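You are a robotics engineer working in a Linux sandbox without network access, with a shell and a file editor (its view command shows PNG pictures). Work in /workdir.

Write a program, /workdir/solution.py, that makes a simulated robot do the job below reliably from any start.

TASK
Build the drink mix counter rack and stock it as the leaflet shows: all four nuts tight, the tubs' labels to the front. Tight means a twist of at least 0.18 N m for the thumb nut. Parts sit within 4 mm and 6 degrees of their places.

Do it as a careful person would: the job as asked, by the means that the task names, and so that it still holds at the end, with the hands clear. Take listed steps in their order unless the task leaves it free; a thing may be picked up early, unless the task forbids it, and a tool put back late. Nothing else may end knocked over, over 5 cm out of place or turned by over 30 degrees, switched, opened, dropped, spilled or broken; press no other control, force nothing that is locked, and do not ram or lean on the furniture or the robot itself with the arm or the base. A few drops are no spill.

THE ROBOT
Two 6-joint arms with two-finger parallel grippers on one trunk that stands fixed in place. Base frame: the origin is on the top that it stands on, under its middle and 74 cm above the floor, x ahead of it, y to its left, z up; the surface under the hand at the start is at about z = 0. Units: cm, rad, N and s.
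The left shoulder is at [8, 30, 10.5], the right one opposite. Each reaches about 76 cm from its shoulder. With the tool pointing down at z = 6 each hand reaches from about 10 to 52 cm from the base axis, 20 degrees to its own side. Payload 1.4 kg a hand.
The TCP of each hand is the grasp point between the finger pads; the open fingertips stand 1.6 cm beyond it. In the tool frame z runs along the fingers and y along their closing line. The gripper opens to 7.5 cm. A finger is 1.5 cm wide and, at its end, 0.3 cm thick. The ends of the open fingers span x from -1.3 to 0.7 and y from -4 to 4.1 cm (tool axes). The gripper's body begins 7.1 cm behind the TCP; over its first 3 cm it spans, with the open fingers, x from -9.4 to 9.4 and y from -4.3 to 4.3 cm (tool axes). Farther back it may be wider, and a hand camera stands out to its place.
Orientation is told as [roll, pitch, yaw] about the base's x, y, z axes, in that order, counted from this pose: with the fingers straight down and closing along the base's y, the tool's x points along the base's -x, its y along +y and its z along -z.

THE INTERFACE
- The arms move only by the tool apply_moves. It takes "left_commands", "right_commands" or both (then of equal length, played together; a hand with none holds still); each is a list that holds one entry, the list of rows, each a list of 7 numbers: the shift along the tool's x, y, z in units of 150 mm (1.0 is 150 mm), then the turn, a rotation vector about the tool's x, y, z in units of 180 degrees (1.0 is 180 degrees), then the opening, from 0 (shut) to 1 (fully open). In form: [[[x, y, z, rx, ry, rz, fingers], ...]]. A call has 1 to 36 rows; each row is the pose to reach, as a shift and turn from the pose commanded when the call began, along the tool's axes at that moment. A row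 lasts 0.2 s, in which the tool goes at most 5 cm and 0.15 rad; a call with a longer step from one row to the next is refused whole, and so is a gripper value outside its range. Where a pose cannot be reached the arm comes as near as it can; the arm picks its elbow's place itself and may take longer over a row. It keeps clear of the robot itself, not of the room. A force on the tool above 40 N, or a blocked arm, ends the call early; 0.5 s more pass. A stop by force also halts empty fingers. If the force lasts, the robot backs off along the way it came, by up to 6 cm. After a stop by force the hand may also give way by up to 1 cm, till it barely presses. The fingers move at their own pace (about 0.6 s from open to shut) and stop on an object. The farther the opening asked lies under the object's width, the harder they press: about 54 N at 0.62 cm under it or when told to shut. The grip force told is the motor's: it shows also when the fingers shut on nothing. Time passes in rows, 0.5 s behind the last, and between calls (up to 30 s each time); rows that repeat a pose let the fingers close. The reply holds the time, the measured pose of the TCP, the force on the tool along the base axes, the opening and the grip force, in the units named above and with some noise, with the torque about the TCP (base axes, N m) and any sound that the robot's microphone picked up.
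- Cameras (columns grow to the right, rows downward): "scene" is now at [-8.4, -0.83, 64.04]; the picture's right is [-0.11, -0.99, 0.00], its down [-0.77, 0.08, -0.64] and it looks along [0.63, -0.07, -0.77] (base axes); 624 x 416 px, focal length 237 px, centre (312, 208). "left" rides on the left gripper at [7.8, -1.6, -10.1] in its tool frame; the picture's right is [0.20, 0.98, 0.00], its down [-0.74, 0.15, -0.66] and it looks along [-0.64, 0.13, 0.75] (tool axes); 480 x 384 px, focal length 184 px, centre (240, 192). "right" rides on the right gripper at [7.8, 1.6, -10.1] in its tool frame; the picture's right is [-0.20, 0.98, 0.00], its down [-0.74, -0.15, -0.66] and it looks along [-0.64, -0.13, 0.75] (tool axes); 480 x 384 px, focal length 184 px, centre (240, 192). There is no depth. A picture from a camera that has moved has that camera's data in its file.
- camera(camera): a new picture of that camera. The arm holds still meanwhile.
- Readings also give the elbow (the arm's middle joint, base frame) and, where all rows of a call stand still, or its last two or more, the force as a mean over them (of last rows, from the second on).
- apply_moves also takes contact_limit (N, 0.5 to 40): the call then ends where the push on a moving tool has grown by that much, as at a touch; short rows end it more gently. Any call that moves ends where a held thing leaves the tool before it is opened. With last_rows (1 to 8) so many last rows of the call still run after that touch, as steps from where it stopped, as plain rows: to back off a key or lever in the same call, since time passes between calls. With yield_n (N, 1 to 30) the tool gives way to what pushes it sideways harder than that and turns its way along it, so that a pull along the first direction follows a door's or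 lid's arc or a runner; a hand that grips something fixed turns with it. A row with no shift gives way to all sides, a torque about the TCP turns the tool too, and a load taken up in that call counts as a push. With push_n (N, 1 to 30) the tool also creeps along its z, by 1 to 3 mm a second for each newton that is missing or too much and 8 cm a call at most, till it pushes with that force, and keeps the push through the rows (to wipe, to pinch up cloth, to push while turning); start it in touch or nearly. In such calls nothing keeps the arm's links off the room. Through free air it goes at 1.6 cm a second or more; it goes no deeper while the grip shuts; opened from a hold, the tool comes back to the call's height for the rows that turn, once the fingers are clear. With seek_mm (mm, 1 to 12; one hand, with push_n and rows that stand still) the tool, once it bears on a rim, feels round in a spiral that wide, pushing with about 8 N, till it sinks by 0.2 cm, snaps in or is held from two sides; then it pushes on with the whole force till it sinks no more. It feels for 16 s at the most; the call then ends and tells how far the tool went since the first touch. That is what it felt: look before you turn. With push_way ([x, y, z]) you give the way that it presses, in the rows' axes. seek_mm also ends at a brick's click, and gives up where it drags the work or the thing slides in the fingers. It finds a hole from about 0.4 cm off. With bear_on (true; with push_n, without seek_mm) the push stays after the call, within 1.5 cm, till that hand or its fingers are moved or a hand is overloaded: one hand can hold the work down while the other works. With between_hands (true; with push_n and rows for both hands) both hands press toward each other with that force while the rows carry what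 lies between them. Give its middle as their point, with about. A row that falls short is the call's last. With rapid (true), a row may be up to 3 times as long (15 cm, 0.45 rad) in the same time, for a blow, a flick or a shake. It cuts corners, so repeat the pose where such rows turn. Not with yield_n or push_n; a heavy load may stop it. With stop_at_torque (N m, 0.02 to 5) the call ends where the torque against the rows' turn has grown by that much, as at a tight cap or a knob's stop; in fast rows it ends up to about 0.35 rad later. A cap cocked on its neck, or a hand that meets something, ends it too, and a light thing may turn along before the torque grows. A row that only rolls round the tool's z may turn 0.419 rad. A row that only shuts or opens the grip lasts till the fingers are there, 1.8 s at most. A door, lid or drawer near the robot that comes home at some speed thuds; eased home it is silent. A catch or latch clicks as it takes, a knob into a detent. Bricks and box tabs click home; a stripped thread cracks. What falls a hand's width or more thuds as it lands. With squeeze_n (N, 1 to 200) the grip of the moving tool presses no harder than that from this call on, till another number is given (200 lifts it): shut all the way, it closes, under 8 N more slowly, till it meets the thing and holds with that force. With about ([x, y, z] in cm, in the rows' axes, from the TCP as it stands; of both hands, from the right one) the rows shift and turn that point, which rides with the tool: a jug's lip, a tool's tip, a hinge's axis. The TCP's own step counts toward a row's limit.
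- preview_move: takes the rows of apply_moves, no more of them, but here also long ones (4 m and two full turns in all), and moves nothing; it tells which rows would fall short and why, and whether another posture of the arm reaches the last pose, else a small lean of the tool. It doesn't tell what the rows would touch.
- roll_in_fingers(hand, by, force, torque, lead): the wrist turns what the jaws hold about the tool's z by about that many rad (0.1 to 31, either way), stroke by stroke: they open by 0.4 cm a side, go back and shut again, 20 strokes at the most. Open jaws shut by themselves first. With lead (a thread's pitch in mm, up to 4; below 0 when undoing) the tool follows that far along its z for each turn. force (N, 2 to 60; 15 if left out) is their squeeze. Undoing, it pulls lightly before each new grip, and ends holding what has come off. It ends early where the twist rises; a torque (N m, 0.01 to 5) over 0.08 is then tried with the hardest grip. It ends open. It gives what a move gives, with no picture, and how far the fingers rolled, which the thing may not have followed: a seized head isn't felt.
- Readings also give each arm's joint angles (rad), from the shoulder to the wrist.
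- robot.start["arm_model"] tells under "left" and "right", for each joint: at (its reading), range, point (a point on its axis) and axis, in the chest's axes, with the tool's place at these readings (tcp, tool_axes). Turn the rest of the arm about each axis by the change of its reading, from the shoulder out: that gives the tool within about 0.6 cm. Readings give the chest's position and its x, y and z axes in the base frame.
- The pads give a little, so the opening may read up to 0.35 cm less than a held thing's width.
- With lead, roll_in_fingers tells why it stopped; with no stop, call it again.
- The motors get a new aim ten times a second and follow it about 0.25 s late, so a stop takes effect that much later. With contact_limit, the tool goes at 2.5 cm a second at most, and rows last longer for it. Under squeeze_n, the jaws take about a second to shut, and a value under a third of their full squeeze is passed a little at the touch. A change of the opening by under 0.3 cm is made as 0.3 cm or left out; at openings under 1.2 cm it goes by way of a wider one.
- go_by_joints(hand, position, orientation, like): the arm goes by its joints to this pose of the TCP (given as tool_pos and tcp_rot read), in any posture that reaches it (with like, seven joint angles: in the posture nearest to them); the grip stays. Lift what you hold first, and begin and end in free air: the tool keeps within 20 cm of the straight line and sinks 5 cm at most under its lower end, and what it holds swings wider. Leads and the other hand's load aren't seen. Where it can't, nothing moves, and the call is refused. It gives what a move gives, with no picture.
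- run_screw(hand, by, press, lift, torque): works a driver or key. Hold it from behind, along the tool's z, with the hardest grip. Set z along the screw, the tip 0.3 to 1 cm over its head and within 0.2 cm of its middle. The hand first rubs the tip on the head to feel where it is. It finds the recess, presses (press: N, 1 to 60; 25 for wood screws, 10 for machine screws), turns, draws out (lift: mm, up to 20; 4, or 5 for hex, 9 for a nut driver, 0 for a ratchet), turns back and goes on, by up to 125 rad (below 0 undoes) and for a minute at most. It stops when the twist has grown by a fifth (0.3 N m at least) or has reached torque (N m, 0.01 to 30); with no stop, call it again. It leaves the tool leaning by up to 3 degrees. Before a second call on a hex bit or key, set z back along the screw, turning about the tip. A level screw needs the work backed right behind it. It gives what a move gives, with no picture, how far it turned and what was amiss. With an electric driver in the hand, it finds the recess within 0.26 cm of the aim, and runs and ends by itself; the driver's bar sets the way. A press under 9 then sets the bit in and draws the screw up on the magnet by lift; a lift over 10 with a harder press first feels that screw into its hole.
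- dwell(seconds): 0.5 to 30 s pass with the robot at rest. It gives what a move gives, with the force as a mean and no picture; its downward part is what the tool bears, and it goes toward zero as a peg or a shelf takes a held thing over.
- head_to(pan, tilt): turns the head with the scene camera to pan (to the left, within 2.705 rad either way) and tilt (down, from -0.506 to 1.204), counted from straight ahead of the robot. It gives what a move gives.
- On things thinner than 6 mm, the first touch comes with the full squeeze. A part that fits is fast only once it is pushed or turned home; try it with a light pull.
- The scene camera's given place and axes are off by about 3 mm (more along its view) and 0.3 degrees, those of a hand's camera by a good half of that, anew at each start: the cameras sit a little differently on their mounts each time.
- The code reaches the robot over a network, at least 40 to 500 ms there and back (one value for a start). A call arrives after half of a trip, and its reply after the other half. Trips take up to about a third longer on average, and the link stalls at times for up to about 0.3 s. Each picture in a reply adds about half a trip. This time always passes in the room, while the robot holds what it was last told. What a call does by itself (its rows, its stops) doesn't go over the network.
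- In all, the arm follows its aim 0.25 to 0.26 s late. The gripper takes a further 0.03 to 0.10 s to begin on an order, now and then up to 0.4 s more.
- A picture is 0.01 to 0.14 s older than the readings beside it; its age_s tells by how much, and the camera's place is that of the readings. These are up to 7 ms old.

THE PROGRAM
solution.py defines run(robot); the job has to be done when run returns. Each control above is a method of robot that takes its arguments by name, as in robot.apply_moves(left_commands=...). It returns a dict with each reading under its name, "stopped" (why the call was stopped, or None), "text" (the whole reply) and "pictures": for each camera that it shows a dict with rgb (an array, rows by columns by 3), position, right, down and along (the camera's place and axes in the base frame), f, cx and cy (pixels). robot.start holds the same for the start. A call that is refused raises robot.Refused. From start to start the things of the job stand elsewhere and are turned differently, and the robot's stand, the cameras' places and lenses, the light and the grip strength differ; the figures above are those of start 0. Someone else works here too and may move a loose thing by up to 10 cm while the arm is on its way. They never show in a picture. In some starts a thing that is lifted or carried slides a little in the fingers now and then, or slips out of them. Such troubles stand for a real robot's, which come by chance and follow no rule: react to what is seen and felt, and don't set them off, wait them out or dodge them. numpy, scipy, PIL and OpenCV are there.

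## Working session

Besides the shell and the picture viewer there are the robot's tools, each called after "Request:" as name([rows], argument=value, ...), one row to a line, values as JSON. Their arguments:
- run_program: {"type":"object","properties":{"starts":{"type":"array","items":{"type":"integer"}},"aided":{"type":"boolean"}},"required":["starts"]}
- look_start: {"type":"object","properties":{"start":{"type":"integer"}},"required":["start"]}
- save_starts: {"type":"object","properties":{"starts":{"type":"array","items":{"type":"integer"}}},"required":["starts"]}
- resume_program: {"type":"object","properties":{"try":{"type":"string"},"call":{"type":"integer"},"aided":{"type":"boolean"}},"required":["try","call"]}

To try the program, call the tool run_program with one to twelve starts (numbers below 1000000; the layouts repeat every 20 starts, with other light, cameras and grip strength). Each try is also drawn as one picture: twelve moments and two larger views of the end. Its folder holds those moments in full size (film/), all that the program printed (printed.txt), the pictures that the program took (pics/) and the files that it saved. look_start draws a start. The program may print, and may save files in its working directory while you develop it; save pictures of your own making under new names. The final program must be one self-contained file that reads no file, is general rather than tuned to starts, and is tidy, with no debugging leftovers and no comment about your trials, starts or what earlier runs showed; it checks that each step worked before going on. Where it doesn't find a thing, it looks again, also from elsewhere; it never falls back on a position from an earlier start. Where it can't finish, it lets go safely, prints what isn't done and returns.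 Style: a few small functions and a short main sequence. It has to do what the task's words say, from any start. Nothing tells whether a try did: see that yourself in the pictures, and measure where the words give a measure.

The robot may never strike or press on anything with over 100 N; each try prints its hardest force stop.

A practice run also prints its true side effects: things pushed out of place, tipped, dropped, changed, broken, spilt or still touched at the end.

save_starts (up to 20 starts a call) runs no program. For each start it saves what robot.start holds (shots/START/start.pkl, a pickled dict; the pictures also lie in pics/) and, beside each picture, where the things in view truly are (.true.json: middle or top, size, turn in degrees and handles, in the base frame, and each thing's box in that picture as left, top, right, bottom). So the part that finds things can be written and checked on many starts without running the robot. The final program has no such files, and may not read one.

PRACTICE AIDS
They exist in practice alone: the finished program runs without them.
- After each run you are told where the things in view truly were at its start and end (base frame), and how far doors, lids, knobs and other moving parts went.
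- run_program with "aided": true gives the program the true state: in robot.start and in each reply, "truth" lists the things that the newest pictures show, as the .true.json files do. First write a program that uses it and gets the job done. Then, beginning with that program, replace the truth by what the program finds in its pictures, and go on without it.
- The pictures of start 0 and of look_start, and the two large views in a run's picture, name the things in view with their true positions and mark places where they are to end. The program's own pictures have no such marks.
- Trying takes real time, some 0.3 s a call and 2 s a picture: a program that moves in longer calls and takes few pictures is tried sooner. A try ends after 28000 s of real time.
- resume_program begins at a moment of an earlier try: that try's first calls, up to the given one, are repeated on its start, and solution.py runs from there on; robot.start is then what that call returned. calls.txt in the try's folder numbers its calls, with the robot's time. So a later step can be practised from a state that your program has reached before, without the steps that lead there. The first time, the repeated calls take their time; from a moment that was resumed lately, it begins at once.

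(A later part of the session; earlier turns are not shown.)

```bash
cd /workdir; cat src/g_steps.py
```

```text
# ---------------------------------------------------------------- the steps

def swing_aside(world):
    """Takes the arms out of the head's view, high over whatever stands on the table."""
    for arm in world.arms:
        if not arm.is_parked():
            arm.slide(arm.ahead(arm.bearing(arm.pose()[:3, 3]), 24, 22, 32 * DEG), 3)
            arm.travel(arm.solve([arm.ahead(arm.sign * 80 * DEG, 24, 24, 36 * DEG), arm.parked()])[0], 3.8)


def look_around(world):
    """Finds the parts, and calibrates both arms by them."""
    for arm in world.arms:
        world.park(arm)
    missing, base = survey(world, [t for t in world.things if t.missing]), world.the("base")
    if base.lost or world.the("holder").lost:
        raise Trouble("the base or the frames are not to be found")
    colours = Colours(world, world.view(world.head))
    if colours.front_shows(base) < 0:
        base.put(None, base.pose() @ turn(z=np.pi), ON_TABLE)
    find_bounds(world, colours)
    for arm in world.arms:
        calibrate(world, arm)
    if missing and sweep(world, missing):
        raise Trouble("not all parts are to be found")
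    for thing in sorted(world.things, key=lambda t: t.place()[1])[::-1]:
        if not thing.parent and not thing.confirmed:
            look_at(world, thing)
    world.surveyed = True


def stud_top(side, level):
    """In the base's frame."""
    y, z = STEPS[level]
    return np.array([side * SPAN, CHANNEL_Y + y, PLATE + z + STUD])


BASE_LEVERS = np.array([1, 1, 14])


def base_gaps(world, ways, without):
    """How near the base comes to anything at these (x, y, yaw)."""
    points = SHAPES["base"].middles[SHAPES["base"].middles[:, 2] < 1.2][::2]
    balls = np.array([carry(planar(*way), points) for way in ways])
    return world.gaps(np.pad(balls, ((0, 0), (0, 0), (0, 1))), without)


def turning_room(world, sites, side, level):
    """For each site of the rack, through how many degrees a hand could turn the nut on that stud."""
    yaws = np.arange(-170, -5, 10) if level == "lower" else np.arange(-155, -20, 10)
    tools = np.array([touching(stud_top(side, level), 0, yaw, 0) for yaw in yaws])
    counts = []
    for arm in world.arms:
        Q, room = arm.solve(sites[:, None] @ tools)
        good = room > 0.04
        if good.any():
            good[good] = world.clearance(arm, Q[good], 3.4, world.things, bare=True, cap=1.0) > 0.35
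        counts.append(good.reshape(len(sites), -1).sum(1))
    return 10 * np.max(counts, axis=0)


RACK_FILLING = Shape([[(-12.5, 12.5), (y - 2.8, y + 2.8), (PLATE, PLATE + z + 2)] for y, z in STEPS.values()]
                     + [[(-12.5, 12.5), (SLOT_Y, SLOT_Y + 0.5), (SLOT_BOTTOM, SLOT_BOTTOM + SIGN_HEIGHT)]], spacing=20)


@contextlib.contextmanager
def as_if_built(world, site):
    """Lets the planning take it that the built rack has this pose."""
    parts = world.all("base") + world.all("frame")
    before = [(part.parent, part.mean) for part in parts]
    for part, local in zip(parts, [np.eye(4), *map(channel, (-1, 1))]):
        part.parent, part.mean = None, site @ local
    world.fixtures["rack"] = RACK_FILLING, site
    yield
    del world.fixtures["rack"]
    for part, known in zip(parts, before):
        part.parent, part.mean = known


def choose_site(world):
    """Where the rack faces the robot, stands free, and has each stud, channel and slot within a hand's reach."""
    def leaves_sign_handy(k):
        with as_if_built(world, poses[k]):
            goals = [(poses[k] @ planar(0, SLOT_Y, angle, POST_TOP + 1.5), 0) for angle in (0, np.pi)]
            return best_plan(world, world.the("sign"), goals).cost < 3

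    sites = grid(np.arange(15, 27, 1.0), np.arange(-9, 10, 1.5), np.array([-100, -90, -80]) * DEG)
    fixed = base_gaps(world, sites, [t for t in world.things if t.kind in ("base", "nut", "shelf")])
    sites, fixed = sites[fixed > 1], fixed[fixed > 1]
    if not len(sites):
        raise Trouble("there is no room to build the rack")
    poses = planar_each(*sites.T)
    turning = np.min([turning_room(world, shift(x=worse) @ poses, side, level)
                      for side in (-1, 1) for level, worse in zip(STEPS, (-0.8, 0.3))], axis=0)
    holds = [touching((side * SPAN, 0, 13), 1.4, 90, pitch) for side in (-1, 1) for pitch in (30, 40)]
    reach = world.left.solve(poses[:, None] @ holds)[1].reshape(-1, 2, 2).max(2).min(1) / DEG
    spared = sum(base_gaps(world, sites, [t for t in world.things if t is not shelf]) > 3 for shelf in world.all("shelf"))
    merit = (np.minimum(turning / 8, 7.5) - 10 * (turning < 40) + np.minimum(reach, 6) - 10 * (reach < 1.5)
             + np.minimum(fixed, 3) + 2.5 * spared - 0.1 * abs(sites[:, 0] - 21) - 6 * abs(sites[:, 2] + np.pi / 2))
    best = np.argsort(-merit)[:(merit > merit.max() - 8).sum()]
    k = next(filter(leaves_sign_handy, best), best[0])
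    log("   plan site", sites[k] / [1, 1, DEG], turning[k], reach[k].round(), fixed[k].round(1), list(best).index(k), leaves_sign_handy(k))
    return sites[k]


def base_way(world, base, site, detour=False):
    """Poses along a free way for sliding the base, with a random detour if asked. Nuts, and if need be shelves and
    tubs, are to be cleared off it."""
    start = np.r_[base.place()[:2], site[2] + wrap(yaw_of(base.pose()) - site[2])]
    nodes = between_rows(start, site, RANDOM.random(1000)) + RANDOM.normal(size=(1000, 3)) * [4, 5, 0.25]
    for kinds in (["nut"], ["nut", "shelf"], ["nut", "shelf", "tub"]):
        gaps = functools.partial(base_gaps, world, without=[t for t in world.things if t.kind in kinds or t is base])
        if gaps([site])[0] > 0.8:
            stops = [start, *nodes[gaps(nodes) > 1.5][:int(detour)], site]
            legs = [WayFinder(a, b, BASE_LEVERS, gaps, 1.8).find(lambda: nodes) for a, b in itertools.pairwise(stops)]
            if all(leg is not None for leg in legs):
                return np.array([planar(*way) for leg in legs for a, b in itertools.pairwise(leg)
                                 for way in np.linspace(a, b, int(norm((b - a) * BASE_LEVERS)) + 2)[1:]])
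    raise Trouble("there is no free way for the base")


def clear_way(world, base, way):
    """Sets aside what lies in the base's way, and what the rack would shut in. Nuts go to the arm that needs them."""
    swept = np.concatenate([carry(T, base.shape.points) for T in [*way[::2], way[-1]]])
    around = carry(way[-1], grid(range(-15, 16), range(-30, 13), [0]))
    kept_free = {"shelf": swept, "tub": swept, "nut": np.r_[swept, around]}

    def in_way(thing):
        distances = KDTree(kept_free[thing.kind][:, :2]).query(carry(thing.pose(), thing.shape.points)[:, :2])[0]
        return distances.min() < (1.4 if thing.kind == "nut" else 0.8)

    def handy(thing, poses):
        with as_if_built(world, way[-1]):
            return taking_costs(world, thing, poses) < {"nut": 1.5, "shelf": 2.2, "tub": 9}[thing.kind]

    for thing in sorted((t for t in world.things if t.kind in kept_free), key=lambda t: t.place()[1]):
        if in_way(thing) or not handy(thing, [thing.pose()])[0]:
            ready = sum(nearer_arm(world, t.place()) is world.right and not in_way(t) for t in world.all("nut"))
            for user in world.arms[::-1] if thing.kind != "nut" or ready < 2 else world.arms:
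                spots = free_spots(world, thing, [user], kept_free[thing.kind])
                good = list(itertools.compress(spots, handy(thing, [pose for pose, _ in spots]))) if spots else []
                plan = best_plan(world, thing, good or spots * int(in_way(thing)))
                if plan.cost < np.inf:
                    break
            if plan.cost < np.inf or in_way(thing):
                move_on_table(world, plan)


def sliding_grasps(world, arm, base, way):
    """For each grasp of a channel: its merit, the grasp, which of the way's poses it reaches, and the arm's balls."""
    gap, (holds, costs) = GRIPS["base"].most + RELEASE, unzip(grasps("base"))
    for grasp, cost in zip(holds, costs + efforts(world, arm, base, [base.pose()], holds)[0]):
        if cost < np.inf:
            Q, room = arm.solve(np.r_[[base.pose()], way] @ grasp)
            good = (room[1:] > 0.12) & (abs(np.diff(Q, axis=0)).max(1) < 0.4)
            good &= world.clearance(arm, Q[1:], gap, [base], bare=True) > 0.8
            yield -cost, grasp, good, arm.balls(Q[1:], gap)[:, ::2]


def plan_drag(world, base, way):
    """A grasp for each hand, one on either channel, and how many of the way's poses they reach together."""
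    best = (-np.inf, 0, None)
    for left, right in itertools.product(*[list(sliding_grasps(world, arm, base, way)) for arm in world.arms]):
        (x, y), good = left[1][:2, 3] + right[1][:2, 3], left[2] & right[2]
        merit = left[0] + right[0] - abs(y) / 6
        if abs(x) < 1 and merit + np.argmin(np.r_[good, False]) > best[0]:
            count = np.argmin(np.r_[good & (ball_gaps(left[3], right[3]) > 4), False])
            best = max(best, (merit + count, count, (left[1], right[1])), key=lambda option: option[0])
    return best[1:]


def pulling(tool, lag):
    """The command under which the soft arm keeps this tool pose while its tip is held back by that much."""
    at = shift(*tool[:3, 3])
    return shift(*lag) @ shift(z=0.2 * norm(lag)) @ at @ turn(*np.cross(lag, [0, 0, 1]) / 26) @ inv(at) @ tool


def drag(world, base, way):
    """Slides the heavy base with both hands, as far along the way as one grip allows."""
    count, holds = plan_drag(world, base, way)
    if count < min(3, len(way)):
        raise Trouble("the hands cannot slide the base on")
    world.park(world.right)
    for arm, grasp in zip(world.arms, holds):
        close_in(world, arm, base, grasp)
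    holds, lags = inv(base.pose()) @ [arm.pose() for arm in world.arms], np.zeros((2, 3))
    for k, goal in enumerate([*way[1:count:2], *[way[count - 1]] * 4]):
        aims = {arm: arm.solve(pulling(goal @ hold, lag), arm.q)[0] for arm, hold, lag in zip(world.arms, holds, lags)}
        stopped = move(aims)
        places = np.array([arm.pose()[:3, 3] for arm in world.arms])
        misses = ((goal @ holds)[:, :3, 3] - places) * [1, 1, 0]
        held = all(holds_it(arm, base) for arm in world.arms)
        if stopped or not held or abs(misses).max() > 6 or 2 * k >= count and abs(misses).max() < 0.3:
            break
        across = (places[0] - places[1]) / norm(places[0] - places[1])
        lags += misses
        lags -= np.outer([0.5, -0.5], across) * ((lags[0] - lags[1]) @ across)
        lags /= max(1, norm(lags, axis=1).max() / 7)
    now, then = places[0] - places[1], holds[0, :3, 3] - holds[1, :3, 3]
    reached = planar(*places.mean(0)[:2], np.arctan2(now[1], now[0]) - np.arctan2(then[1], then[0]))
    move({arm: [arm.q] for arm in world.arms})
    base.put(None, reached @ shift(*-holds[:, :2, 3].mean(0)), ON_TABLE * 1.5)
    for arm in world.arms:
        arm.grip(GRIPS["base"].most + RELEASE)
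    for arm in world.arms:
        back_off(world, arm)
    if not shows(world, world.right, base):
        find_again(world, base)


def set_base(world):
    """Slides the base to where the rack can be built."""
    def rest_of(way):
        count = plan_drag(world, base, way)[0]
        return norm(to_twist(inv(way[-1]) @ way[count - 1])[[0, 1, 5]] * BASE_LEVERS) if count > 2 else np.inf

    base = world.the("base")
    site = choose_site(world)
    for _ in range(10):
        if norm(base.place()[:2] - site[:2]) < 0.8 and abs(wrap(yaw_of(base.pose()) - site[2])) < 4 * DEG:
            base.placed = True
            return
        way = base_way(world, base, site)
        clear_way(world, base, way)
        if plan_drag(world, base, way)[0] < min(10, len(way)):
            way = min([way, *[base_way(world, base, site, True) for _ in range(12)]], key=rest_of)
            clear_way(world, base, way)
        drag(world, base, way)
    raise Trouble("the base does not get to its place")
```

```bash
cd /workdir; cat src/h_build.py src/i_nuts.py; cat dev/x10.py dev/x11.py
```

```text
# ---------------------------------------------------------------- fitting the parts

def offset(thing, goal):
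    """How the part lies against the goal, as a twist in the goal's axes."""
    return to_twist(inv(goal) @ thing.pose())


def about(point, motion):
    return shift(*point) @ motion @ shift(*-np.array(point))


def watch(world, arm, points, facing):
    """Brings the other hand's camera to where it sees these points of the work."""
    go_and_see(world, world.other(arm), points, 19, 3, facing)


def follow_load(world, arm, thing):
    """Makes sure that the held part shows, if need be to the other hand."""
    if not check_load(world, arm, thing):
        go_and_see(world, world.other(arm), top_of(thing), 20, 3)
        if not check_load(world, arm, thing):
            raise Trouble(f"the {thing} does not show in the fingers")


def enter(world, arm, thing, way, corner, depth, enough=0.3):
    """Lowers the held part till that corner of it is deep enough in its fit; way(height) gives its pose with the
    corner that high above the rim. Where it lands on the rim, it is lifted and aimed anew."""
    def tool(height):
        return way(height) @ inv(thing.mean)

    def miss():
        return carry(thing.pose(), corner) - carry(way(0), corner)

    for _ in range(8):
        arm.slide(tool(0.6))
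        follow_load(world, arm, thing)
        arm.settle(tool(0.35), 0.1)
        log("   hover", miss(), offset(thing, way(0)) / spread(1, 1))
        arm.advance(tool(-depth))
        follow_load(world, arm, thing)
        log("   down ", miss(), offset(thing, way(0)) / spread(1, 1))
        if miss()[2] < -enough:
            return
        arm.advance(way(0.5) @ inv(way(0)) @ arm.pose())
    raise Trouble(f"the {thing} does not go in")


def leave(world, arm, thing, seat, play):
    """Lets go of a part of the rack, and looks whether it stays in its seat."""
    base, other = world.the("base"), world.other(arm)
    let_go(world, arm, thing, base, play)
    spin = turn(z=offset(thing, seat)[5] * thing.shape.round)
    thing.seat = inv(base.pose()) @ seat
    thing.put(base, thing.seat @ spin, play * 2)
    seen = any([shows(world, eye, thing) for eye in ([arm] if other.is_parked() else [other, arm])])
    log("   end  ", offset(thing, seat) / spread(1, 1), seen, label_doubt(thing))
    if not seen or not sits(world, thing) or thing.kind == "tub" and label_doubt(thing) > 4:
        inspect(world, thing)
        log("   end  ", offset(thing, seat) / spread(1, 1), seen, label_doubt(thing))
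    thing.placed = sits(world, thing)
    if not thing.placed:
        raise Trouble(f"the {thing} does not sit right")


def sits(world, thing, slack=1.0):
    miss = offset(thing, world.the("base").pose() @ thing.seat) / slack
    aside, above = {"nut": (0.5, 0.7), "tub": (0.3, 0.3)}.get(thing.kind, (0.5, 0.3))
    return norm(miss[:2]) < aside and abs(miss[2]) < above and norm(miss[3:5 if thing.kind == "nut" else 6]) < 4.5 * DEG


def inspect(world, thing):
    """Looks at a part of the rack from the front, to make sure that it is there."""
    for arm in sorted(world.arms, key=lambda arm: norm(arm.pivots[0, :2] - thing.place()[:2])):
        go_and_see(world, world.work_with(arm), top_of(thing), 18, 3, -world.the("base").pose()[:3, 1])
        if shows(world, arm, thing):
            return
    thing.missing, thing.placed = True, False
    raise Trouble(f"the {thing} is not at its place")


IN_CHANNEL = spread((0.08, 0.1, 0.03), (0.15, 0.6, 0.4))


def fit_frame(world, side):
    base, depth, corner = world.the("base"), CHANNEL_TOP - PLATE, (0, 8.5, 0)

    def goal(y=0.0, z=0.0, tilt=0.0):
        return base.pose() @ channel(side) @ shift(0, y, z) @ about(corner, turn(x=-tilt * DEG))

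    _, frame, arm, _, _ = pick(world, world.loose("frame")[:1], [(goal(-0.8, 0.5, 4.5), 0)])
    carry_over(world, arm, frame, lambda: goal(-0.8, depth, 4.5), 0)
    watch(world, arm, carry(goal(), grid([0], (-8, -4, 0, 4, 8), (2, 5))), -side * base.pose()[:3, 0])
    enter(world, arm, frame, lambda height: goal(-0.8, depth + height, 4.5), corner, 1.0)
    for y, z, tilt in ((0.6, 0.7, 4.5), (0.5, 0.2, 0), (0, -0.6, 0)):
        arm.advance(goal(y, z, tilt) @ inv(frame.mean))
        check_load(world, arm, frame)
        log("   step ", offset(frame, goal()) / spread(1, 1))
    leave(world, arm, frame, goal(), IN_CHANNEL)


def frame_at(world, side):
    """The frame that stands on this side of the base."""
    return max((t for t in world.all("frame") if t.placed), key=lambda t: side * t.mean[0, 3])


def stud(world, side, level):
    """The pose of a stud's foot."""
    return frame_at(world, side).pose() @ shift(0, *STEPS[level])


def across(left, right):
    """The level pose half way between two places, with its x toward the second."""
    return planar(*(left + right)[:2] / 2, np.arctan2(*(right - left)[1::-1]), (left + right)[2] / 2)


def slanting(side, first, second, inward=0.0):
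    """A pose across the rack, raised by `first` over the frame on that side and by `second` over the other."""
    return shift(-side * inward, 0, (first + second) / 2) @ turn(y=side * (second - first) / (2 * SPAN))


def take_across(world, kind, home):
    """Takes a part that goes across the rack either way round. Returns the arm, the part, the rack's side on which
    the hand's camera will be, and the part's turn."""
    goals = [(home @ turn(z=angle), 0) for angle in (0, np.pi)]
    plan = pick(world, world.loose(kind), goals)
    flip = inv(home) @ plan.goal
    return plan.arm, plan.thing, np.sign((flip @ plan.grasp)[0, 0]), flip


ON_STUDS = spread((0.08, 0.08, 0.03), (0.3, 0.15, 0.4))


def fit_shelf(world, level):
    def home():
        return across(*[stud(world, side, level)[:3, 3] for side in (-1, 1)])

    arm, shelf, side, flip = take_across(world, "shelf", home())

    def goal(first, second):
        return home() @ slanting(side, first, second) @ flip

    carry_over(world, arm, shelf, lambda: goal(STUD, STUD + 1.2), 0)
    watch(world, arm, carry(home(), grid(-side * np.array([4, 8, 10.7, 12.5]), (-2.8, 0, 2.8), [STUD + 1])), -home()[:3, 1])
    holes = carry(flip, [(side * SPAN, 0, 0), (-side * SPAN, 0, 0)])
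    for frame in world.all("frame"):
        frame.play = spread((0.08, 0.1, 0.03), (0.15, 1.5, 0.4))
    enter(world, arm, shelf, lambda height: goal(STUD + height, STUD + height + 1.2), holes[0], 0.8)
    enter(world, arm, shelf, lambda height: goal(STUD - 0.9, STUD + height), holes[1], 0.9)
    arm.advance(goal(-0.4, -0.4) @ inv(shelf.mean))
    check_load(world, arm, shelf)
    log("   in   ", offset(shelf, goal(0, 0)) / spread(1, 1))
    leave(world, arm, shelf, goal(0, 0), ON_STUDS)


IN_SLOTS = spread((0.12, 0.06, 0.04), (0.8, 0.15, 0.2))


def fit_sign(world):
    def home():
        return across(*[carry(frame_at(world, side).pose(), (0, SLOT_Y, SLOT_BOTTOM - NOTCH)) for side in (-1, 1)])

    depth = POST_TOP - SLOT_BOTTOM
    arm, sign, side, flip = take_across(world, "sign", home() @ shift(z=depth))

    def goal(first, second, inward=0.0):
        return home() @ about((0, 0, NOTCH), slanting(side, first, second, inward)) @ flip

    carry_over(world, arm, sign, lambda: goal(depth, depth + 2.6, 0.6), 0)
    watch(world, arm, carry(home(), grid(-side * np.array([4, 8, 10.7, 12.5]), [0], (3, 5, 8))),
          -home()[:3, 1] - side * home()[:3, 0])
    ears = carry(flip, [(side * SPAN, 0, NOTCH), (-side * SPAN, 0, NOTCH)])
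    enter(world, arm, sign, lambda height: goal(depth + height, depth + height + 2.6, 0.6), ears[0], 0.9)
    arm.advance(goal(1.6, depth + 1.7, -0.35) @ inv(sign.mean))
    enter(world, arm, sign, lambda height: goal(1.6, depth + height, -0.35), ears[1], 1.0)
    for waypoint in ((1.6, 1.7, 0.5), (0.1, 1.7, 0.5), (0, 1.7, -0.5), (-0.4, -0.5, -0.3)):
        arm.advance(goal(*waypoint) @ inv(sign.mean))
        check_load(world, arm, sign)
        log("   step ", offset(sign, goal(*waypoint)) / spread(1, 1))
    leave(world, arm, sign, goal(0, 0), IN_SLOTS)


# ---------------------------------------------------------------- the nuts

ON_STUD = spread((0.05, 0.05, 0.2), (1, 1, 0.1))
LOOSE_GAP, THREAD, TWIST = GRIPS["nut"].most + 0.8, 0.1, 0.36


def set_nut(world, side, level):
    """Puts a nut over the stud, and returns it."""
    def way(height, yaw):
        return shift(*stud(world, side, level)[:3, 3]) @ planar(0, 0, yaw, STUD + height)

    _, nut, arm, _, goal = pick(world, world.loose("nut"), [(way(-0.8, yaw * DEG), 0) for yaw in ALL_ROUND])
    way = functools.partial(way, yaw=yaw_of(goal))
    carry_over(world, arm, nut, lambda: way(0), 0)
    enter(world, arm, nut, way, (0, 0, 0), 0.9, 0.55)
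    leave(world, arm, nut, way(-0.75), ON_STUD)
    return nut


def nut_tool(foot, yaw, tips=0.65):
    """The tool round the stud with this foot, its tips that high above the shelf."""
    return touching(foot + [0, 0, SHELF_FLOOR + tips], 0, yaw / DEG, 0)


def free_turn(world, arm, nut, foot):
    """The widest range of yaws in which the hand can work the nut on the stud with this foot."""
    yaws = arm.bearing(foot) + np.arange(-120, 121, 5) * DEG
    good, daring = np.ones(len(yaws), bool), min(0.5, 0.1 * world.troubles)
    for tips in (0.65, 2.2):
        Q, room = arm.solve([nut_tool(foot, yaw, tips) for yaw in yaws])
        good &= (room > 0.02) & (world.clearance(arm, Q, LOOSE_GAP, [nut], bare=True) > 0.25 - daring)
        good &= world.gaps(arm.balls(Q, LOOSE_GAP)[:, 3:], [t for t in world.things if t.kind != "frame"]) > 0.9 - daring
    runs = np.flatnonzero(np.diff(np.r_[0, good, 0])).reshape(-1, 2)
    first, last = max(runs, key=lambda run: run[1] - run[0], default=(0, 1))
    return yaws[first], yaws[last - 1]


def stroke(arm, foot, high, low, pace):
    """Grips the nut and turns it from the high yaw to the low one, pressing lightly, then opens and goes back.
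    Returns how far it turned, and whether the twist ended it."""
    arm.opening = 0
    stopped = arm.follow([arm.q, *arm.line(nut_tool(foot, low, 0.45), 1, pace)], False,
                         rapid=pace > 0.14, stop_at_torque=TWIST)
    gap, miss = arm.gap, norm(arm.pose()[:2, 3] - foot[:2])
    went = wrap(high - yaw_of(arm.pose() @ DOWN))
    log("   stroke", round(went / DEG), stopped and stopped[:60], gap, round(miss, 2), arm.reply[arm.side + "_torque"])
    if abs(gap - GRIPS["nut"].most) > 0.4 or miss > 0.9:
        raise Trouble("the fingers lost a nut while turning it")
    arm.opening = LOOSE_GAP
    arm.follow([arm.q, *arm.line(nut_tool(foot, high), 1, 0.27)], rapid=True)
    return went, "torque" in (stopped or "")


def fit_nut(world, side, level):
    """Runs a nut down its stud, till it sits on the shelf and twice withstands the twist."""
    def foot():
        return stud(world, side, level)[:3, 3]

    def height():
        nut.loosen(spread((0.02, 0.02, 0.15), 0.1))
        if not shows(world, arm, nut):
            raise Trouble("a nut does not show on its stud")
        log("   height", round(nut.place()[2] - foot()[2] - SHELF_FLOOR, 2))
        return nut.place()[2] - foot()[2] - SHELF_FLOOR

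    nut = world.at("nut", stud(world, side, level))
    if not nut or not nut.placed:
        nut = set_nut(world, side, level)
    elif world.troubles:
        nut.loosen(ON_STUD)
        inspect(world, nut)
    ranges = {arm: free_turn(world, arm, nut, foot()) for arm in world.arms}
    arm = max(ranges, key=lambda arm: np.ptp(ranges[arm]))
    low, high = ranges[arm]
    if high - low < (30 - 3 * world.troubles) * DEG:
        raise Trouble("neither hand can turn a nut")
    world.work_with(arm).grip(LOOSE_GAP)
    reach(world, arm, *[nut_tool(foot(), high, tips) for tips in (3, 2.3)])
    height()
    arm.settle(nut_tool(foot(), high, 2.3), 0.2)
    arm.advance(nut_tool(foot(), high))
    turns, firm = 0, 0
    while firm < 2:
        above, until = height(), turns + 1.4
        while turns < until and firm < 2:
            arm.settle(nut_tool(foot(), high), 0.35)
            near = above - (turns + 1.4 - until) * THREAD < 0.12
            went, twisted = stroke(arm, foot(), high, low, 0.1 if near or firm else 0.27)
            turns, firm = turns + max(went / (2 * np.pi), 0.05), firm + 1 if twisted and (not firm or went < 0.8) else twisted
        if turns > 11:
            raise Trouble("a nut does not come tight")
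    if height() > 0.15:
        raise Trouble("a nut jams above the shelf")
    back_off(world, arm)


_World_init = World.__init__
def _init(self, robot):
    _World_init(self, Spy(robot))
World.__init__ = _init
_attempt = attempt
def attempt(world, step, *a):
    log("STEP", step.__name__, *a)
    r = _attempt(world, step, *a)
    name = step.__name__ + "".join(map(str, a))
    if r: checkpoint(world, "fail")
    elif name in ("look_around", "set_base", "fit_shelfupper", "fit_nut-1upper", "fit_sign", "check_rack"): checkpoint(world, step.__name__)
    return r


# no nuts, tubs recorded; starts of 1000 and more have parts dropped on purpose
START = int(os.path.basename(os.getcwd()).split("start")[1]) if "start" in os.path.basename(os.getcwd()) else 0
DROPS = {1: dict(tub=3), 2: dict(nut=3), 3: dict(shelf=2, frame=1)}.get(START // 1000, {})
RIG = np.random.default_rng(START)
for _k in list(JOB):
    if JOB[_k][0].__name__ == "fit_nut":
        if "nut" in DROPS: JOB[_k] = [set_nut, *JOB[_k][1:]]
        else: del JOB[_k]
    elif START // 1000 in (2, 3) and JOB[_k][0].__name__ in ("stock", "check_rack", "fit_sign"): del JOB[_k]
_stock = stock
def stock(world, *a):
    STATE["rec"] = START < 1000
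    return _stock(world, *a)
for _v in JOB.values():
    if _v[0].__name__ == "stock": _v[0] = stock

def true_tub(arm):
    """The tub next to the hand against the nearest pocket, truly."""
    TL = truth_list(STATE["truth"] or [])
    tubs = [x for x in TL if x[0] == "tub" and norm(carry(x[2], (0, 0, 5)) - arm.pose()[:3, 3]) < 8]
    shelves = [x[2] for x in TL if x[0] == "shelf"]
    if not tubs or not shelves: return ""
    t = min(tubs, key=lambda x: norm(carry(x[2], (0, 0, 5)) - arm.pose()[:3, 3]))
    d = min((t[2][:3, 3] - carry(S, (k * POCKET, 0, SHELF_FLOOR)) for S in shelves for k in (-1, 0, 1)), key=norm)
    return f"TRUE {d} yaw {t[3]['yaw']} tilt {t[3].get('tilt')}"

_back_off = back_off
def back_off(world, arm):
    log("   opened", true_tub(arm), arm.gap)
    _back_off(world, arm)
    log("   backed", true_tub(arm))
_let_go = let_go
def let_go(world, arm, thing, *a):
    log("   holding", true_tub(arm), "hand yaw", round(yaw_of(arm.pose() @ DOWN) / DEG), "pitch", round(lean_of(arm.pose() @ DOWN) / DEG))
    _let_go(world, arm, thing, *a)

_carry = carry_over
def carry_over(world, arm, thing, *a):
    if DROPS.get(thing.kind, 0) > 0 and RIG.random() < 0.5:
        STATE["drop"] = thing.kind
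    try: _carry(world, arm, thing, *a)
    finally: STATE["drop"] = None
_travel = Arm.travel
def travel(self, corners, speed):
    if not STATE.get("drop"): return _travel(self, corners, speed)
    follow, paths = Arm.follow, []
    Arm.follow = lambda s, path, *a, **k: paths.append(path)
    _travel(self, corners, speed); Arm.follow = follow
    path = paths[0]; k = int(RIG.integers(1, max(2, len(path) - 2))); DROPS[STATE["drop"]] -= 1
    first = max(0, k - 12)
    if first and (r := self.follow(path[:first])): return r
    rows = self.rows(np.array([self.q + self.lead, *path[first:k + 3]]))
    for row in rows[k - first + 1:]: row[6] = min(1, (self.gap + 1) / FULL_GAP)
    rows += [rows[-1]] * 2 + [[*rows[-1][:6], 0]] * 5
    self.read(self.robot.apply_moves(**{self.side + "_commands": [rows]}, rapid=True)); self.lead = np.zeros(6)
    self.send([self.q] * 2)
    log("DROPPED", STATE["drop"], f"{k}/{len(path)}", self.pose()[:3, 3], self.gap)
    return "the held thing left the tool (on purpose)"
Arm.travel = travel
```

```bash
cd /workdir; ls runs | tail -32 | tr '\n' ' '; echo; grep -H "TROUBLE" runs/04[0-3]_start1[0-9][0-9]/dev.txt runs/03[89]_start*/dev.txt | grep -i "left the\|slipped" | cut -c1-170; sed -n 1,200p dev/dev.py | grep -n "moves.txt" ; head -3 runs/042_start121/moves.txt | cut -c1-400
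```

```text
038_start105 038_start110 038_start112 039_start107 039_start109 039_start111 039_start114 040_start116 040_start118 040_start120 040_start121 040_start122 040_start123 040_start124 040_start128 041_start0 042_start116 042_start118 042_start120 042_start121 042_start122 042_start123 042_start124 042_start128 043_start1014 043_start1015 043_start1017 043_start1019 043_start130 043_start131 043_start132 043_start133 
runs/042_start116/dev.txt:[253 484s] TROUBLE fit_shelf the right hand was stopped: stopped in row 4 (right hand): the held thing left the tool; the commanded pose is now 
runs/042_start118/dev.txt:[776 1599s] TROUBLE stock the left arm was stopped on its way: stopped in row 5 (left hand): the held thing left the tool; the commanded pose is
runs/042_start118/dev.txt:[898 1858s] TROUBLE stock the right arm was stopped on its way: stopped in row 22 (right hand): the held thing left the tool; the commanded pose
runs/042_start123/dev.txt:[98 256s] TROUBLE set_base the left arm was stopped on its way: stopped in row 17 (left hand): the held thing left the tool; the commanded pose 
runs/042_start128/dev.txt:[847 1507s] TROUBLE stock the left hand was stopped: stopped in row 4 (left hand): the held thing left the tool; the commanded pose is now the m
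runs/042_start128/dev.txt:[1103 1970s] TROUBLE stock the right arm was stopped on its way: stopped in row 5 (right hand): the held thing left the tool; the commanded pose
runs/038_start100/dev.txt:[70 194s] TROUBLE set_base the right hand was stopped: stopped in row 4 (right hand): the held thing left the tool; the commanded pose is now th
runs/039_start107/dev.txt:[68 174s] TROUBLE set_base the right arm was stopped on its way: stopped in row 12 (right hand): the held thing left the tool; the commanded pos
runs/039_start107/dev.txt:[1115 1785s] TROUBLE withdraw the right arm was stopped on its way: stopped in row 15 (right hand): the held thing left the tool; the commanded 
runs/039_start109/dev.txt:[238 476s] TROUBLE fit_shelf the right hand was stopped: stopped in row 4 (right hand): the held thing left the tool; the commanded pose is now 
runs/039_start109/dev.txt:[291 566s] TROUBLE fit_shelf the right hand was stopped: stopped in row 4 (right hand): the held thing left the tool; the commanded pose is now 
runs/039_start109/dev.txt:[362 710s] TROUBLE fit_nut the left arm was stopped on its way: stopped in row 5 (left hand): the held thing left the tool; the commanded pose i
99:MOVES = open("moves.txt", "w") if LOG.name == "dev.txt" else LOG
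[1 3s] l n6 at[29.88 29.54 22.06] tilt32.2 cmd-meas[ 0.07  0.15 -0.04] dq[-0.5 -0.   0.2 -0.3 -0.5 -0.8] F[1.6, -0.3, 1.5] T[0.0, 0.05, 0.01] gap7.5 
[2 8s] l n25 at[ 1.51 72.08 28.66] tilt54.4 cmd-meas[-0.72 -0.13  0.36] dq[-1.2 -0.5  0.2 -0.5 -0.7 -0.2] F[0.1, -1.5, -1.2] T[-0.05, 0.0, -0.02] gap7.5 
[3 11s] r n6 at[ 29.94 -29.73  22.13] tilt31.9 cmd-meas[ 0.01  0.02 -0.11] dq[-0.2 -0.5  0.7 -0.7 -0.4 -0.2] F[0.3, 0.8, 1.0] T[-0.02, 0.0, 0.01] gap7.5 
```

```bash
cd /workdir; cat dev/dev.py; cat tools/dryall.sh; ls tools
```

```text
# ================================================================ DEV
import time, pickle, os
KINDS = {"counter rack base": "base", "side frame": "frame", "header sign": "sign", "small shelf": "shelf",
         "thumb nut": "nut", "lemon drink mix tub": "tub", "orange drink mix tub": "tub", "frame holder": "holder"}
np.set_printoptions(precision=2, suppress=True, linewidth=170)


def truth_list(truth):
    out = []
    for e in truth:
        k = KINDS.get(e["name"])
        if k:
            c = np.array(e["centre"], float)
            T = planar(c[0], c[1], e["yaw"] * DEG, c[2] - e["size"][2] / 2)
            out.append((k, e["name"].split()[0] if k == "tub" else None, T, e))
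    return out


def overlay(view, seen, name, scale=2, gamma=0.7):
    im = cv2.resize((255 * (view.rgb[:, :, ::-1] / 255.) ** gamma).astype(np.uint8), None, fx=scale, fy=scale, interpolation=cv2.INTER_CUBIC)
    for t, s in seen.items():
        s.update()
        col = (0, 255, 0) if s.fits else (0, 0, 255)
        for p, d in zip(s.pixels, s.tangents):
            a, b = ((p + 0.5 + k * d * 0.6) * scale - 0.5 for k in (-1, 1))
            cv2.line(im, tuple(np.rint(a * 16).astype(int)), tuple(np.rint(b * 16).astype(int)), col, 1, cv2.LINE_AA, 4)
    cs, _ = cv2.findContours(np.uint8(~view.free), cv2.RETR_LIST, cv2.CHAIN_APPROX_SIMPLE)
    cv2.polylines(im, [c * scale for c in cs], True, (255, 0, 255), 1)
    cv2.imwrite(name, im)
    return im


import sys, types, traceback
_mod = sys.modules.setdefault("soldev", types.ModuleType("soldev"))
for _c in (World, Belief, Thing, Head, Arm, Lens, Shape):
    _c.__module__ = "soldev"; setattr(_mod, _c.__name__, _c)
LOG = open("dev.txt", "w") if os.path.basename(os.getcwd())[:1].isdigit() else open(os.devnull, "w")
STATE = dict(calls=0, pics=0, world=None, t=0, truth=None)


def log(*a):
    print(f"[{STATE['calls']} {STATE['t']:.0f}s]", *a, file=LOG, flush=True)


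class Spy:
    def __init__(self, robot):
        self._r, self.start, self.Refused = robot, robot.start, robot.Refused

    def __getattr__(self, name):
        if name.startswith("_"): raise AttributeError(name)
        def call(**k):
            r = getattr(self._r, name)(**k)
            STATE["calls"] += 1
            STATE["t"] = r.get("t", STATE["t"])
            if r.get("truth"): STATE["truth"] = r["truth"]
            side = "left" if "left_commands" in k or k.get("hand") == "left" else "right"
            opts = {a: b for a, b in k.items() if "commands" not in a}
            if "out of reach" in r.get("text", "") or r.get("stopped") or name == "roll_in_fingers" or "push_n" in k or "sound" in r.get("text", "").lower():
                log("  CALL", name, opts, r.get("stopped"), r.get(side + "_ft_force"), r.get(side + "_torque"), r.get(side + "_finger_gap"),
                    {a: b for a, b in r.items() if not a.startswith(("left", "right", "chest", "head", "truth", "text", "pictures", "stopped", "taken")) and a != "t"})
                if "out of reach" in r.get("text", "") or r.get("stopped") or name == "roll_in_fingers" or "seek_mm" in k:
                    log("  TEXT", " | ".join(l for l in r.get("text", "").split("\n") if not l.startswith(("left_", "right_", "chest", "head", "t:", "right joints", "left joints", "stops so")) or "reach" in l)[:700])
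            return r
        return call


def errors(world, things):
    """Estimate minus truth, against the base where there is one."""
    if not STATE["truth"]: return ""
    TL, out = truth_list(STATE["truth"]), []
    for t in things:
        c = [(norm(np.array(e["centre"]) - carry(t.pose(), (0, 0, e["size"][2] / 2))), i) for i, (k, fl, T, e) in enumerate(TL) if k == t.kind]
        if c:
            e = TL[min(c)[1]][3]
            d = carry(t.pose(), (0, 0, e["size"][2] / 2)) - e["centre"]
            out.append(f"{t.kind}{d} y{wrap(yaw_of(t.pose()) - e['yaw'] * DEG) / DEG:.0f} t{lean_of(t.pose()) / DEG:.1f}/{e.get('tilt')}")
    return " ".join(out)


_study = World.study
def study(self, view, wanted=()):
    c0 = view.owner.camera_pose()
    seen = _study(self, view, wanted)
    e = to_twist(inv(c0) @ view.owner.camera_pose())
    STATE["pics"] += 1
    overlay(view, seen, f"o{STATE['pics']:03d}.jpg")
    pickle.dump(dict(rgb=view.rgb, cam=view.owner.camera_pose(), f=view.focal, c=view.centre, free=view.free, truth=STATE["truth"],
                     things=[(t.kind, t.flavour, t.pose(), t.placed) for t in self.things]), open(f"r{STATE['pics']:03d}.pkl", "wb")) if STATE.get("rec") else 0
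    tot = sum(s.count for s in seen.values()) or 1
    log(f"  o{STATE['pics']} {view.owner.side} d{norm(e[:3]):.2f},{norm(e[3:]) / DEG:.2f} fit {sum(s.count for s in seen.values() if s.fits)}/{tot}",
        " ".join(f"{t.kind}:{seen[t].count}:{seen[t].quality:.2f}" for t in seen if t in wanted or not seen[t].fits and seen[t].count > 45),
        errors(self, [*wanted, *self.all("base")]) if wanted else "")
    return seen
World.study = study


MOVES = open("moves.txt", "w") if LOG.name == "dev.txt" else LOG
_move = move
def move(aims, **options):
    r = _move(aims, **options)
    for self, rows in aims.items():
        want = self.poses(rows[-1])[0]
        T, k = self.pose(), self.side
        print(f"[{STATE['calls']} {STATE['t']:.0f}s] {k[0]} n{len(rows)} at{T[:3, 3]} tilt{lean_of(T @ DOWN) / DEG:.1f} cmd-meas{want[:3, 3] - T[:3, 3]} dq{np.round((rows[-1] - self.q) / DEG, 1)} F{self.reply[k + '_ft_force']} T{self.reply[k + '_torque']} gap{self.gap}",
              *options.values(), "STOP" if r else "", file=MOVES, flush=True)
    return r


def traced(name):
    f = globals()[name]
    def g(*a, **k):
        log(name, *[x.side if isinstance(x, Arm) else f"{x}@{x.place()}" if isinstance(x, Thing) else x for x in [b for y in a for b in (y[1:3] if isinstance(y, Plan) else [y])] if isinstance(x, (Arm, Thing, str, int))])
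        r = f(*a, **k)
        if isinstance(r, np.ndarray) and r.size < 7 or isinstance(r, (bool, float)): log("  ->", r)
        return r
    g.__name__ = name
    globals()[name] = g


def checkpoint(world, name):
    robot = world.robot
    for o in (world, *world.arms): o.robot = None
    pickle.dump((world, STATE, robot.start["head pan, tilt"]), open(f"state_{name}.pkl", "wb"))
    for o in (world, *world.arms): o.robot = robot
    log("CHECKPOINT", name); print("checkpoint", name, STATE["calls"], STATE["t"])


def restore(robot, path):
    world, state, pan = pickle.load(open(path, "rb"))
    STATE.update(state)
    spy = Spy(robot); spy.start = {**robot.start, "head pan, tilt": pan}
    for o in (world, *world.arms): o.robot = spy
    for t in world.things: t.shape = SHAPES[t.kind]; t.clues = getattr(t, 'clues', 0.0); t.confirmed = getattr(t, 'confirmed', True); t.ruled_out = []
    world.troubles = 0; world.surveyed = True
    for a in world.arms: a.friction = getattr(a, 'friction', FRICTION)
    if isinstance(world.fixtures, list): world.fixtures = dict(zip(["pole", "left", "right", "leaflet"], world.fixtures)); world.fence(world.right_end, world.left_end)
    if "t" in robot.start and "left_tool_pos" in robot.start:
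        for a in world.arms:
            lead = a.lead; a.read(robot.start); a.lead = lead
    return world


for _n in "close_in let_go move_on_table find_again search drag choose_site calibrate sweep carry_over enter fit_frame fit_shelf set_nut fit_nut look_at inspect fit_sign stock recover search_near make_room put_away stands_in_slot".split():
    if _n in globals(): traced(_n)
#!/bin/bash
cd /workdir; export OMP_NUM_THREADS=1 OPENBLAS_NUM_THREADS=1
echo ${@:-$(seq 0 19)} | tr ' ' '\n' | xargs -P 2 -I{} sh -c 'timeout 280 python3 tools/dry.py {} 2>&1 | grep -v ^checkpoint | tail -n 8 | grep -v "^missing" | cut -c1-220'
b1.py
b2.py
b3.py
b4.py
b5.py
b6.py
b7.py
build.sh
dry.py
dryall.sh
e1.py
e2.py
e3.py
e4.py
ed.py
explib.py
kin.py
layouts.py
ld.py
lg.sh
models0.py
mont.py
ortho.py
refit.py
showlog.py
sol.py
t1.py
t10.py
t11.py
t12.py
t13.py
t14.py
t15.py
t16.py
t17.py
t18.py
t19.py
t2.py
t20.py
t21.py
t22.py
t23.py
t24.py
t25.py
t26.py
t3.py
t30.py
t31.py
t32.py
t33.py
t34.py
t35.py
t36.py
t4.py
t40.py
t41.py
t5.py
t50.py
t51.py
t52.py
t53.py
t54.py
t55.py
t6.py
t60.py
t61.py
t62.py
t63.py
t7.py
t8.py
t9.py
tuberr.py
tuberr2.py
tubrel.py
vis0.py
vis1.py
zoom.py
```

```bash
cd /workdir; for f in runs/04[0-3]_start1[0-9][0-9] runs/043_start1019 runs/03[89]_start*; do grep "CALL apply_moves.*left the tool" $f/dev.txt | sed 's/^\[\([0-9]*\) .*stopped in row \([0-9]*\).*/\1 \2/' | while read c r; do echo "$f row$r $(grep "^\[$((c-1)) \|^\[$((c-2)) \|^\[$((c-3)) " $f/moves.txt | tail -1 | cut -d' ' -f3-9 | sed 's/tilt.*//') -> $(grep "^\[$c " $f/moves.txt | sed 's/cmd-meas.*//')"; done; done; cat tools/dry.py
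```

```text
runs/042_start116 row4 r n1 at[ 27.03 -36.24   -> [253 484s] r n4 at[ 27.19 -36.28   4.59] tilt16.0 
runs/042_start118 row5 l n4 at[48.78 -4.34  7.55]  -> [776 1599s] l n21 at[49.49 -4.9  19.42] tilt53.3 
runs/042_start118 row22 r n4 at[ 39.84 -28.86   -> [898 1858s] r n23 at[38.75 -7.17 32.45] tilt71.1 
runs/042_start123 row17 l n17 at[32.52  9.68 23.52]  -> [98 256s] l n16 at[30.13 21.41  5.45] tilt1.5 
runs/042_start128 row4 l n1 at[45.75 -8.45  5.71]  -> [847 1507s] l n4 at[45.89 -8.59  8.32] tilt40.0 
runs/042_start128 row5 r n4 at[ 45.45 -24.41   -> [1103 1970s] r n20 at[ 45.29 -22.95  15.23] tilt12.5 
runs/043_start1019 row11 r n4 at[17.03  9.83  4.26] -> [53 146s] r n21 at[33.12 -3.35 10.72] tilt6.5 
runs/038_start100 row4 r n1 at[18.49  2.47  2.02] -> [70 194s] r n4 at[18.41  2.38  4.42] tilt0.2 
runs/039_start107 row12 r n17 at[ 39.9  -15.16  -> [68 174s] r n17 at[ 42.32 -35.45  10.7 ] tilt7.4 
runs/039_start107 row15 r n16 at[29.7  -3.63 25.02]  -> [1115 1785s] r n15 at[ 37.84 -13.81   5.3 ] tilt21.5 
runs/039_start109 row4 r n1 at[ 27.73 -26.81   -> [238 476s] r n4 at[ 27.61 -26.81   4.41] tilt0.3 
runs/039_start109 row4 r n1 at[ 27.13 -26.79   -> [291 566s] r n4 at[ 26.84 -26.79   4.4 ] tilt20.5 
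runs/039_start109 row5 l n4 at[27.74 31.42  4.42]  -> [362 710s] l n22 at[35.42 30.72  9.41] tilt6.7 
"""Dry run: perfect perception and execution, to test planning on a saved start."""
import sys,pickle,time,glob,json,os
exec(open('/workdir/tools/sol.py').read())
N=int(sys.argv[1]); VERB=len(sys.argv)>2
start=pickle.load(open(f'/workdir/shots/{N}/start.pkl','rb'))
truth=json.load(open(glob.glob(f'/workdir/shots/{N}/pics/*scene*.true.json')[0]))
truth=truth if isinstance(truth,list) else truth.get('things',truth)
class Refused(Exception): pass
class R: pass
R.start=start; R.Refused=Refused
T0=time.time(); ROWS=[0]; EV=[]
def log(*a):
    s=' '.join(map(str,a))
    if VERB: print(f'{time.time()-T0:.0f}',s)
    if s.startswith(('TROUBLE','drag','move_on_table')) or 'plan' in s: EV.append(s)
World.__init__=_World_init; w=World(R); w.view=lambda a:None; w.study=lambda *a:{}
SEED=int(os.environ.get('SEED',0)); rng=np.random.default_rng(N+100+1000*SEED); RANDOM=np.random.default_rng(SEED)
for a in w.arms:
    a.mean[:3]=np.array([1.4,.35*a.sign,-.3])+rng.normal(size=3)*.3; a.mean[3:6]=rng.normal(size=3)*.5*DEG
    a.mean[12:18]=np.array([0,0,0,2,0,0])*DEG+rng.normal(size=6)*np.array([.6,.6,.6,1.5,1.5,4])*DEG
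expect_parts(w); parts=[t for t in w.things if t.missing]; w.surveyed=True
for k,fl,T,e in truth_list(truth):
    t=next((t for t in parts if t.kind==k and t.flavour==fl and t.missing),None)
    if t: t.mean=planar(*T[:2,3],yaw_of(T)); t.missing=False; t.confirmed=True
h=w.all('holder')[0]
sg=[T for k,fl,T,e in truth_list(truth) if k=='sign'][0]
fr=min([T for k,fl,T,e in truth_list(truth) if k=='frame'],key=lambda T:norm(T[:3,3]-sg[:3,3]))
h.mean=planar(*fr[:2,3],yaw_of(fr)); h.missing=False
if carry(inv(h.mean),sg[:3,3])[0]>0: print('holder flipped?')
if any(t.missing for t in parts): print('missing',[str(t) for t in parts if t.missing])
for t in parts:
    if t.missing: t.missing=False; t.mean=planar(22+rng.random()*8,30+rng.random()*6,0)
find_bounds(w,Colours(w,w.head.view(start['pictures']['scene'])))
def move(aims,**o):
    for a,rows in aims.items(): a.q=np.array(rows[-1])-0; a.lead=np.zeros(6); ROWS[0]+=len(rows)+3
def follow(self,path,free=True,**o):
    self.q=np.array(path[-1]); ROWS[0]+=len(path)+3
Arm.follow=follow
def is_let(self,T,gap):
    Q=self.solve([T@shift(z=.6)])[0]; g=self.own_gaps(Q,self.balls(Q,gap))[0]
    if g<1.5: log('   asked',round(g,2))
    return g>0.5
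Arm.is_let=is_let
def grip(self,gap,force=200):
    self.opening=min(gap,FULL_GAP); self.gap=self.opening; ROWS[0]+=5
    if gap==0:
        t=min(w.things,key=lambda t:t.shape.distance(carry(inv(t.pose()),[self.pose()[:3,3]+self.pose()[:3,2]]))[0]); self.gap=GRIPS[t.kind].least
Arm.grip=grip
holds_it=lambda a,t:True
search=lambda *a,**k:True
shows=lambda w,a,t:True
label_doubt=lambda t:0
def search_near(w,place,things,*a):
    for t in things: t.missing=False
    return []
def drag(w,base,way):
    count,holds=plan_drag(w,base,way); log('drag',count,'of',len(way))
    if count<min(3,len(way)): raise Trouble('the hands cannot slide the base on')
    w.park(w.right)
    for arm,g in zip(w.arms,holds): close_in(w,arm,base,g)
    base.put(None,way[count-1]@planar(*rng.normal(size=3)*[.3,.3,.02]),ON_TABLE)
    for arm,g in zip(w.arms,holds):
        arm.q=arm.solve(base.pose()@g)[0][0]; arm.grip(2.84)
    for arm in w.arms: back_off(w,arm)
def fit_nut(w,side,level):
    nut=w.at('nut',stud(w,side,level)) or set_nut(w,side,level)
    foot=stud(w,side,level)[:3,3]
    ranges={arm:free_turn(w,arm,nut,foot) for arm in w.arms}; arm=max(ranges,key=lambda a:np.ptp(ranges[a])); low,high=ranges[arm]
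    log('   plan turn',arm.side,round((high-low)/DEG))
    if high-low<(30-3*w.troubles)*DEG: raise Trouble('neither hand can turn a nut')
    w.work_with(arm).grip(LOOSE_GAP); reach(w,arm,*[nut_tool(foot,high,t) for t in (3,2.3)])
    arm.advance(nut_tool(foot,high)); nut.mean=nut.mean@shift(z=-.55); back_off(w,arm)
for a in w.arms: a.q=a.solve(a.parked())[0][0]
out=[]
try:
    for step,*args in [(set_base,),(fit_frame,1),(fit_frame,-1),(fit_shelf,'lower'),(fit_shelf,'upper'),*[(fit_nut,s,l) for l in STEPS for s in (1,-1)],(fit_sign,),*[(stock,l,p) for l in STOCK for p in (0,1,-1)],(check_rack,),(withdraw,)]:
        EV.clear(); r=_attempt(w,step,*args)
        if r: raise Trouble(r)
        out.append(step.__name__.replace('fit_','')[:2]+''.join('D' if e.startswith('drag') else 'm' if e.startswith('move_on') else '!' if e.startswith('TROUBLE') else '' for e in EV)+''.join(':'+e.split()[-1] for e in EV if 'plan turn' in e))
        out[-1]+=''.join(e[e.index(']')+1:] for e in EV if 'plan site' in e)
        for e in dict.fromkeys(EV):
            if e.startswith('TROUBLE'): print('  ',N,args,e)
    for arm in w.arms: w.park(arm)
except Trouble as e:
    for x in dict.fromkeys(EV):
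        if x.startswith('TROUBLE'): print('  ',x)
    print('  FAIL',N,step.__name__,args,e); os.makedirs('/tmp/dry',exist_ok=True); os.chdir('/tmp/dry'); R.start=start; del w.view,w.study; checkpoint(w,f'dry{N}')
b=w.all('base')[0]
print(N,f'cpu {time.time()-T0:.0f} rows {ROWS[0]*.2:.0f}s',b.place()[:2].round(),round(yaw_of(b.pose())/DEG),' '.join(out))
```

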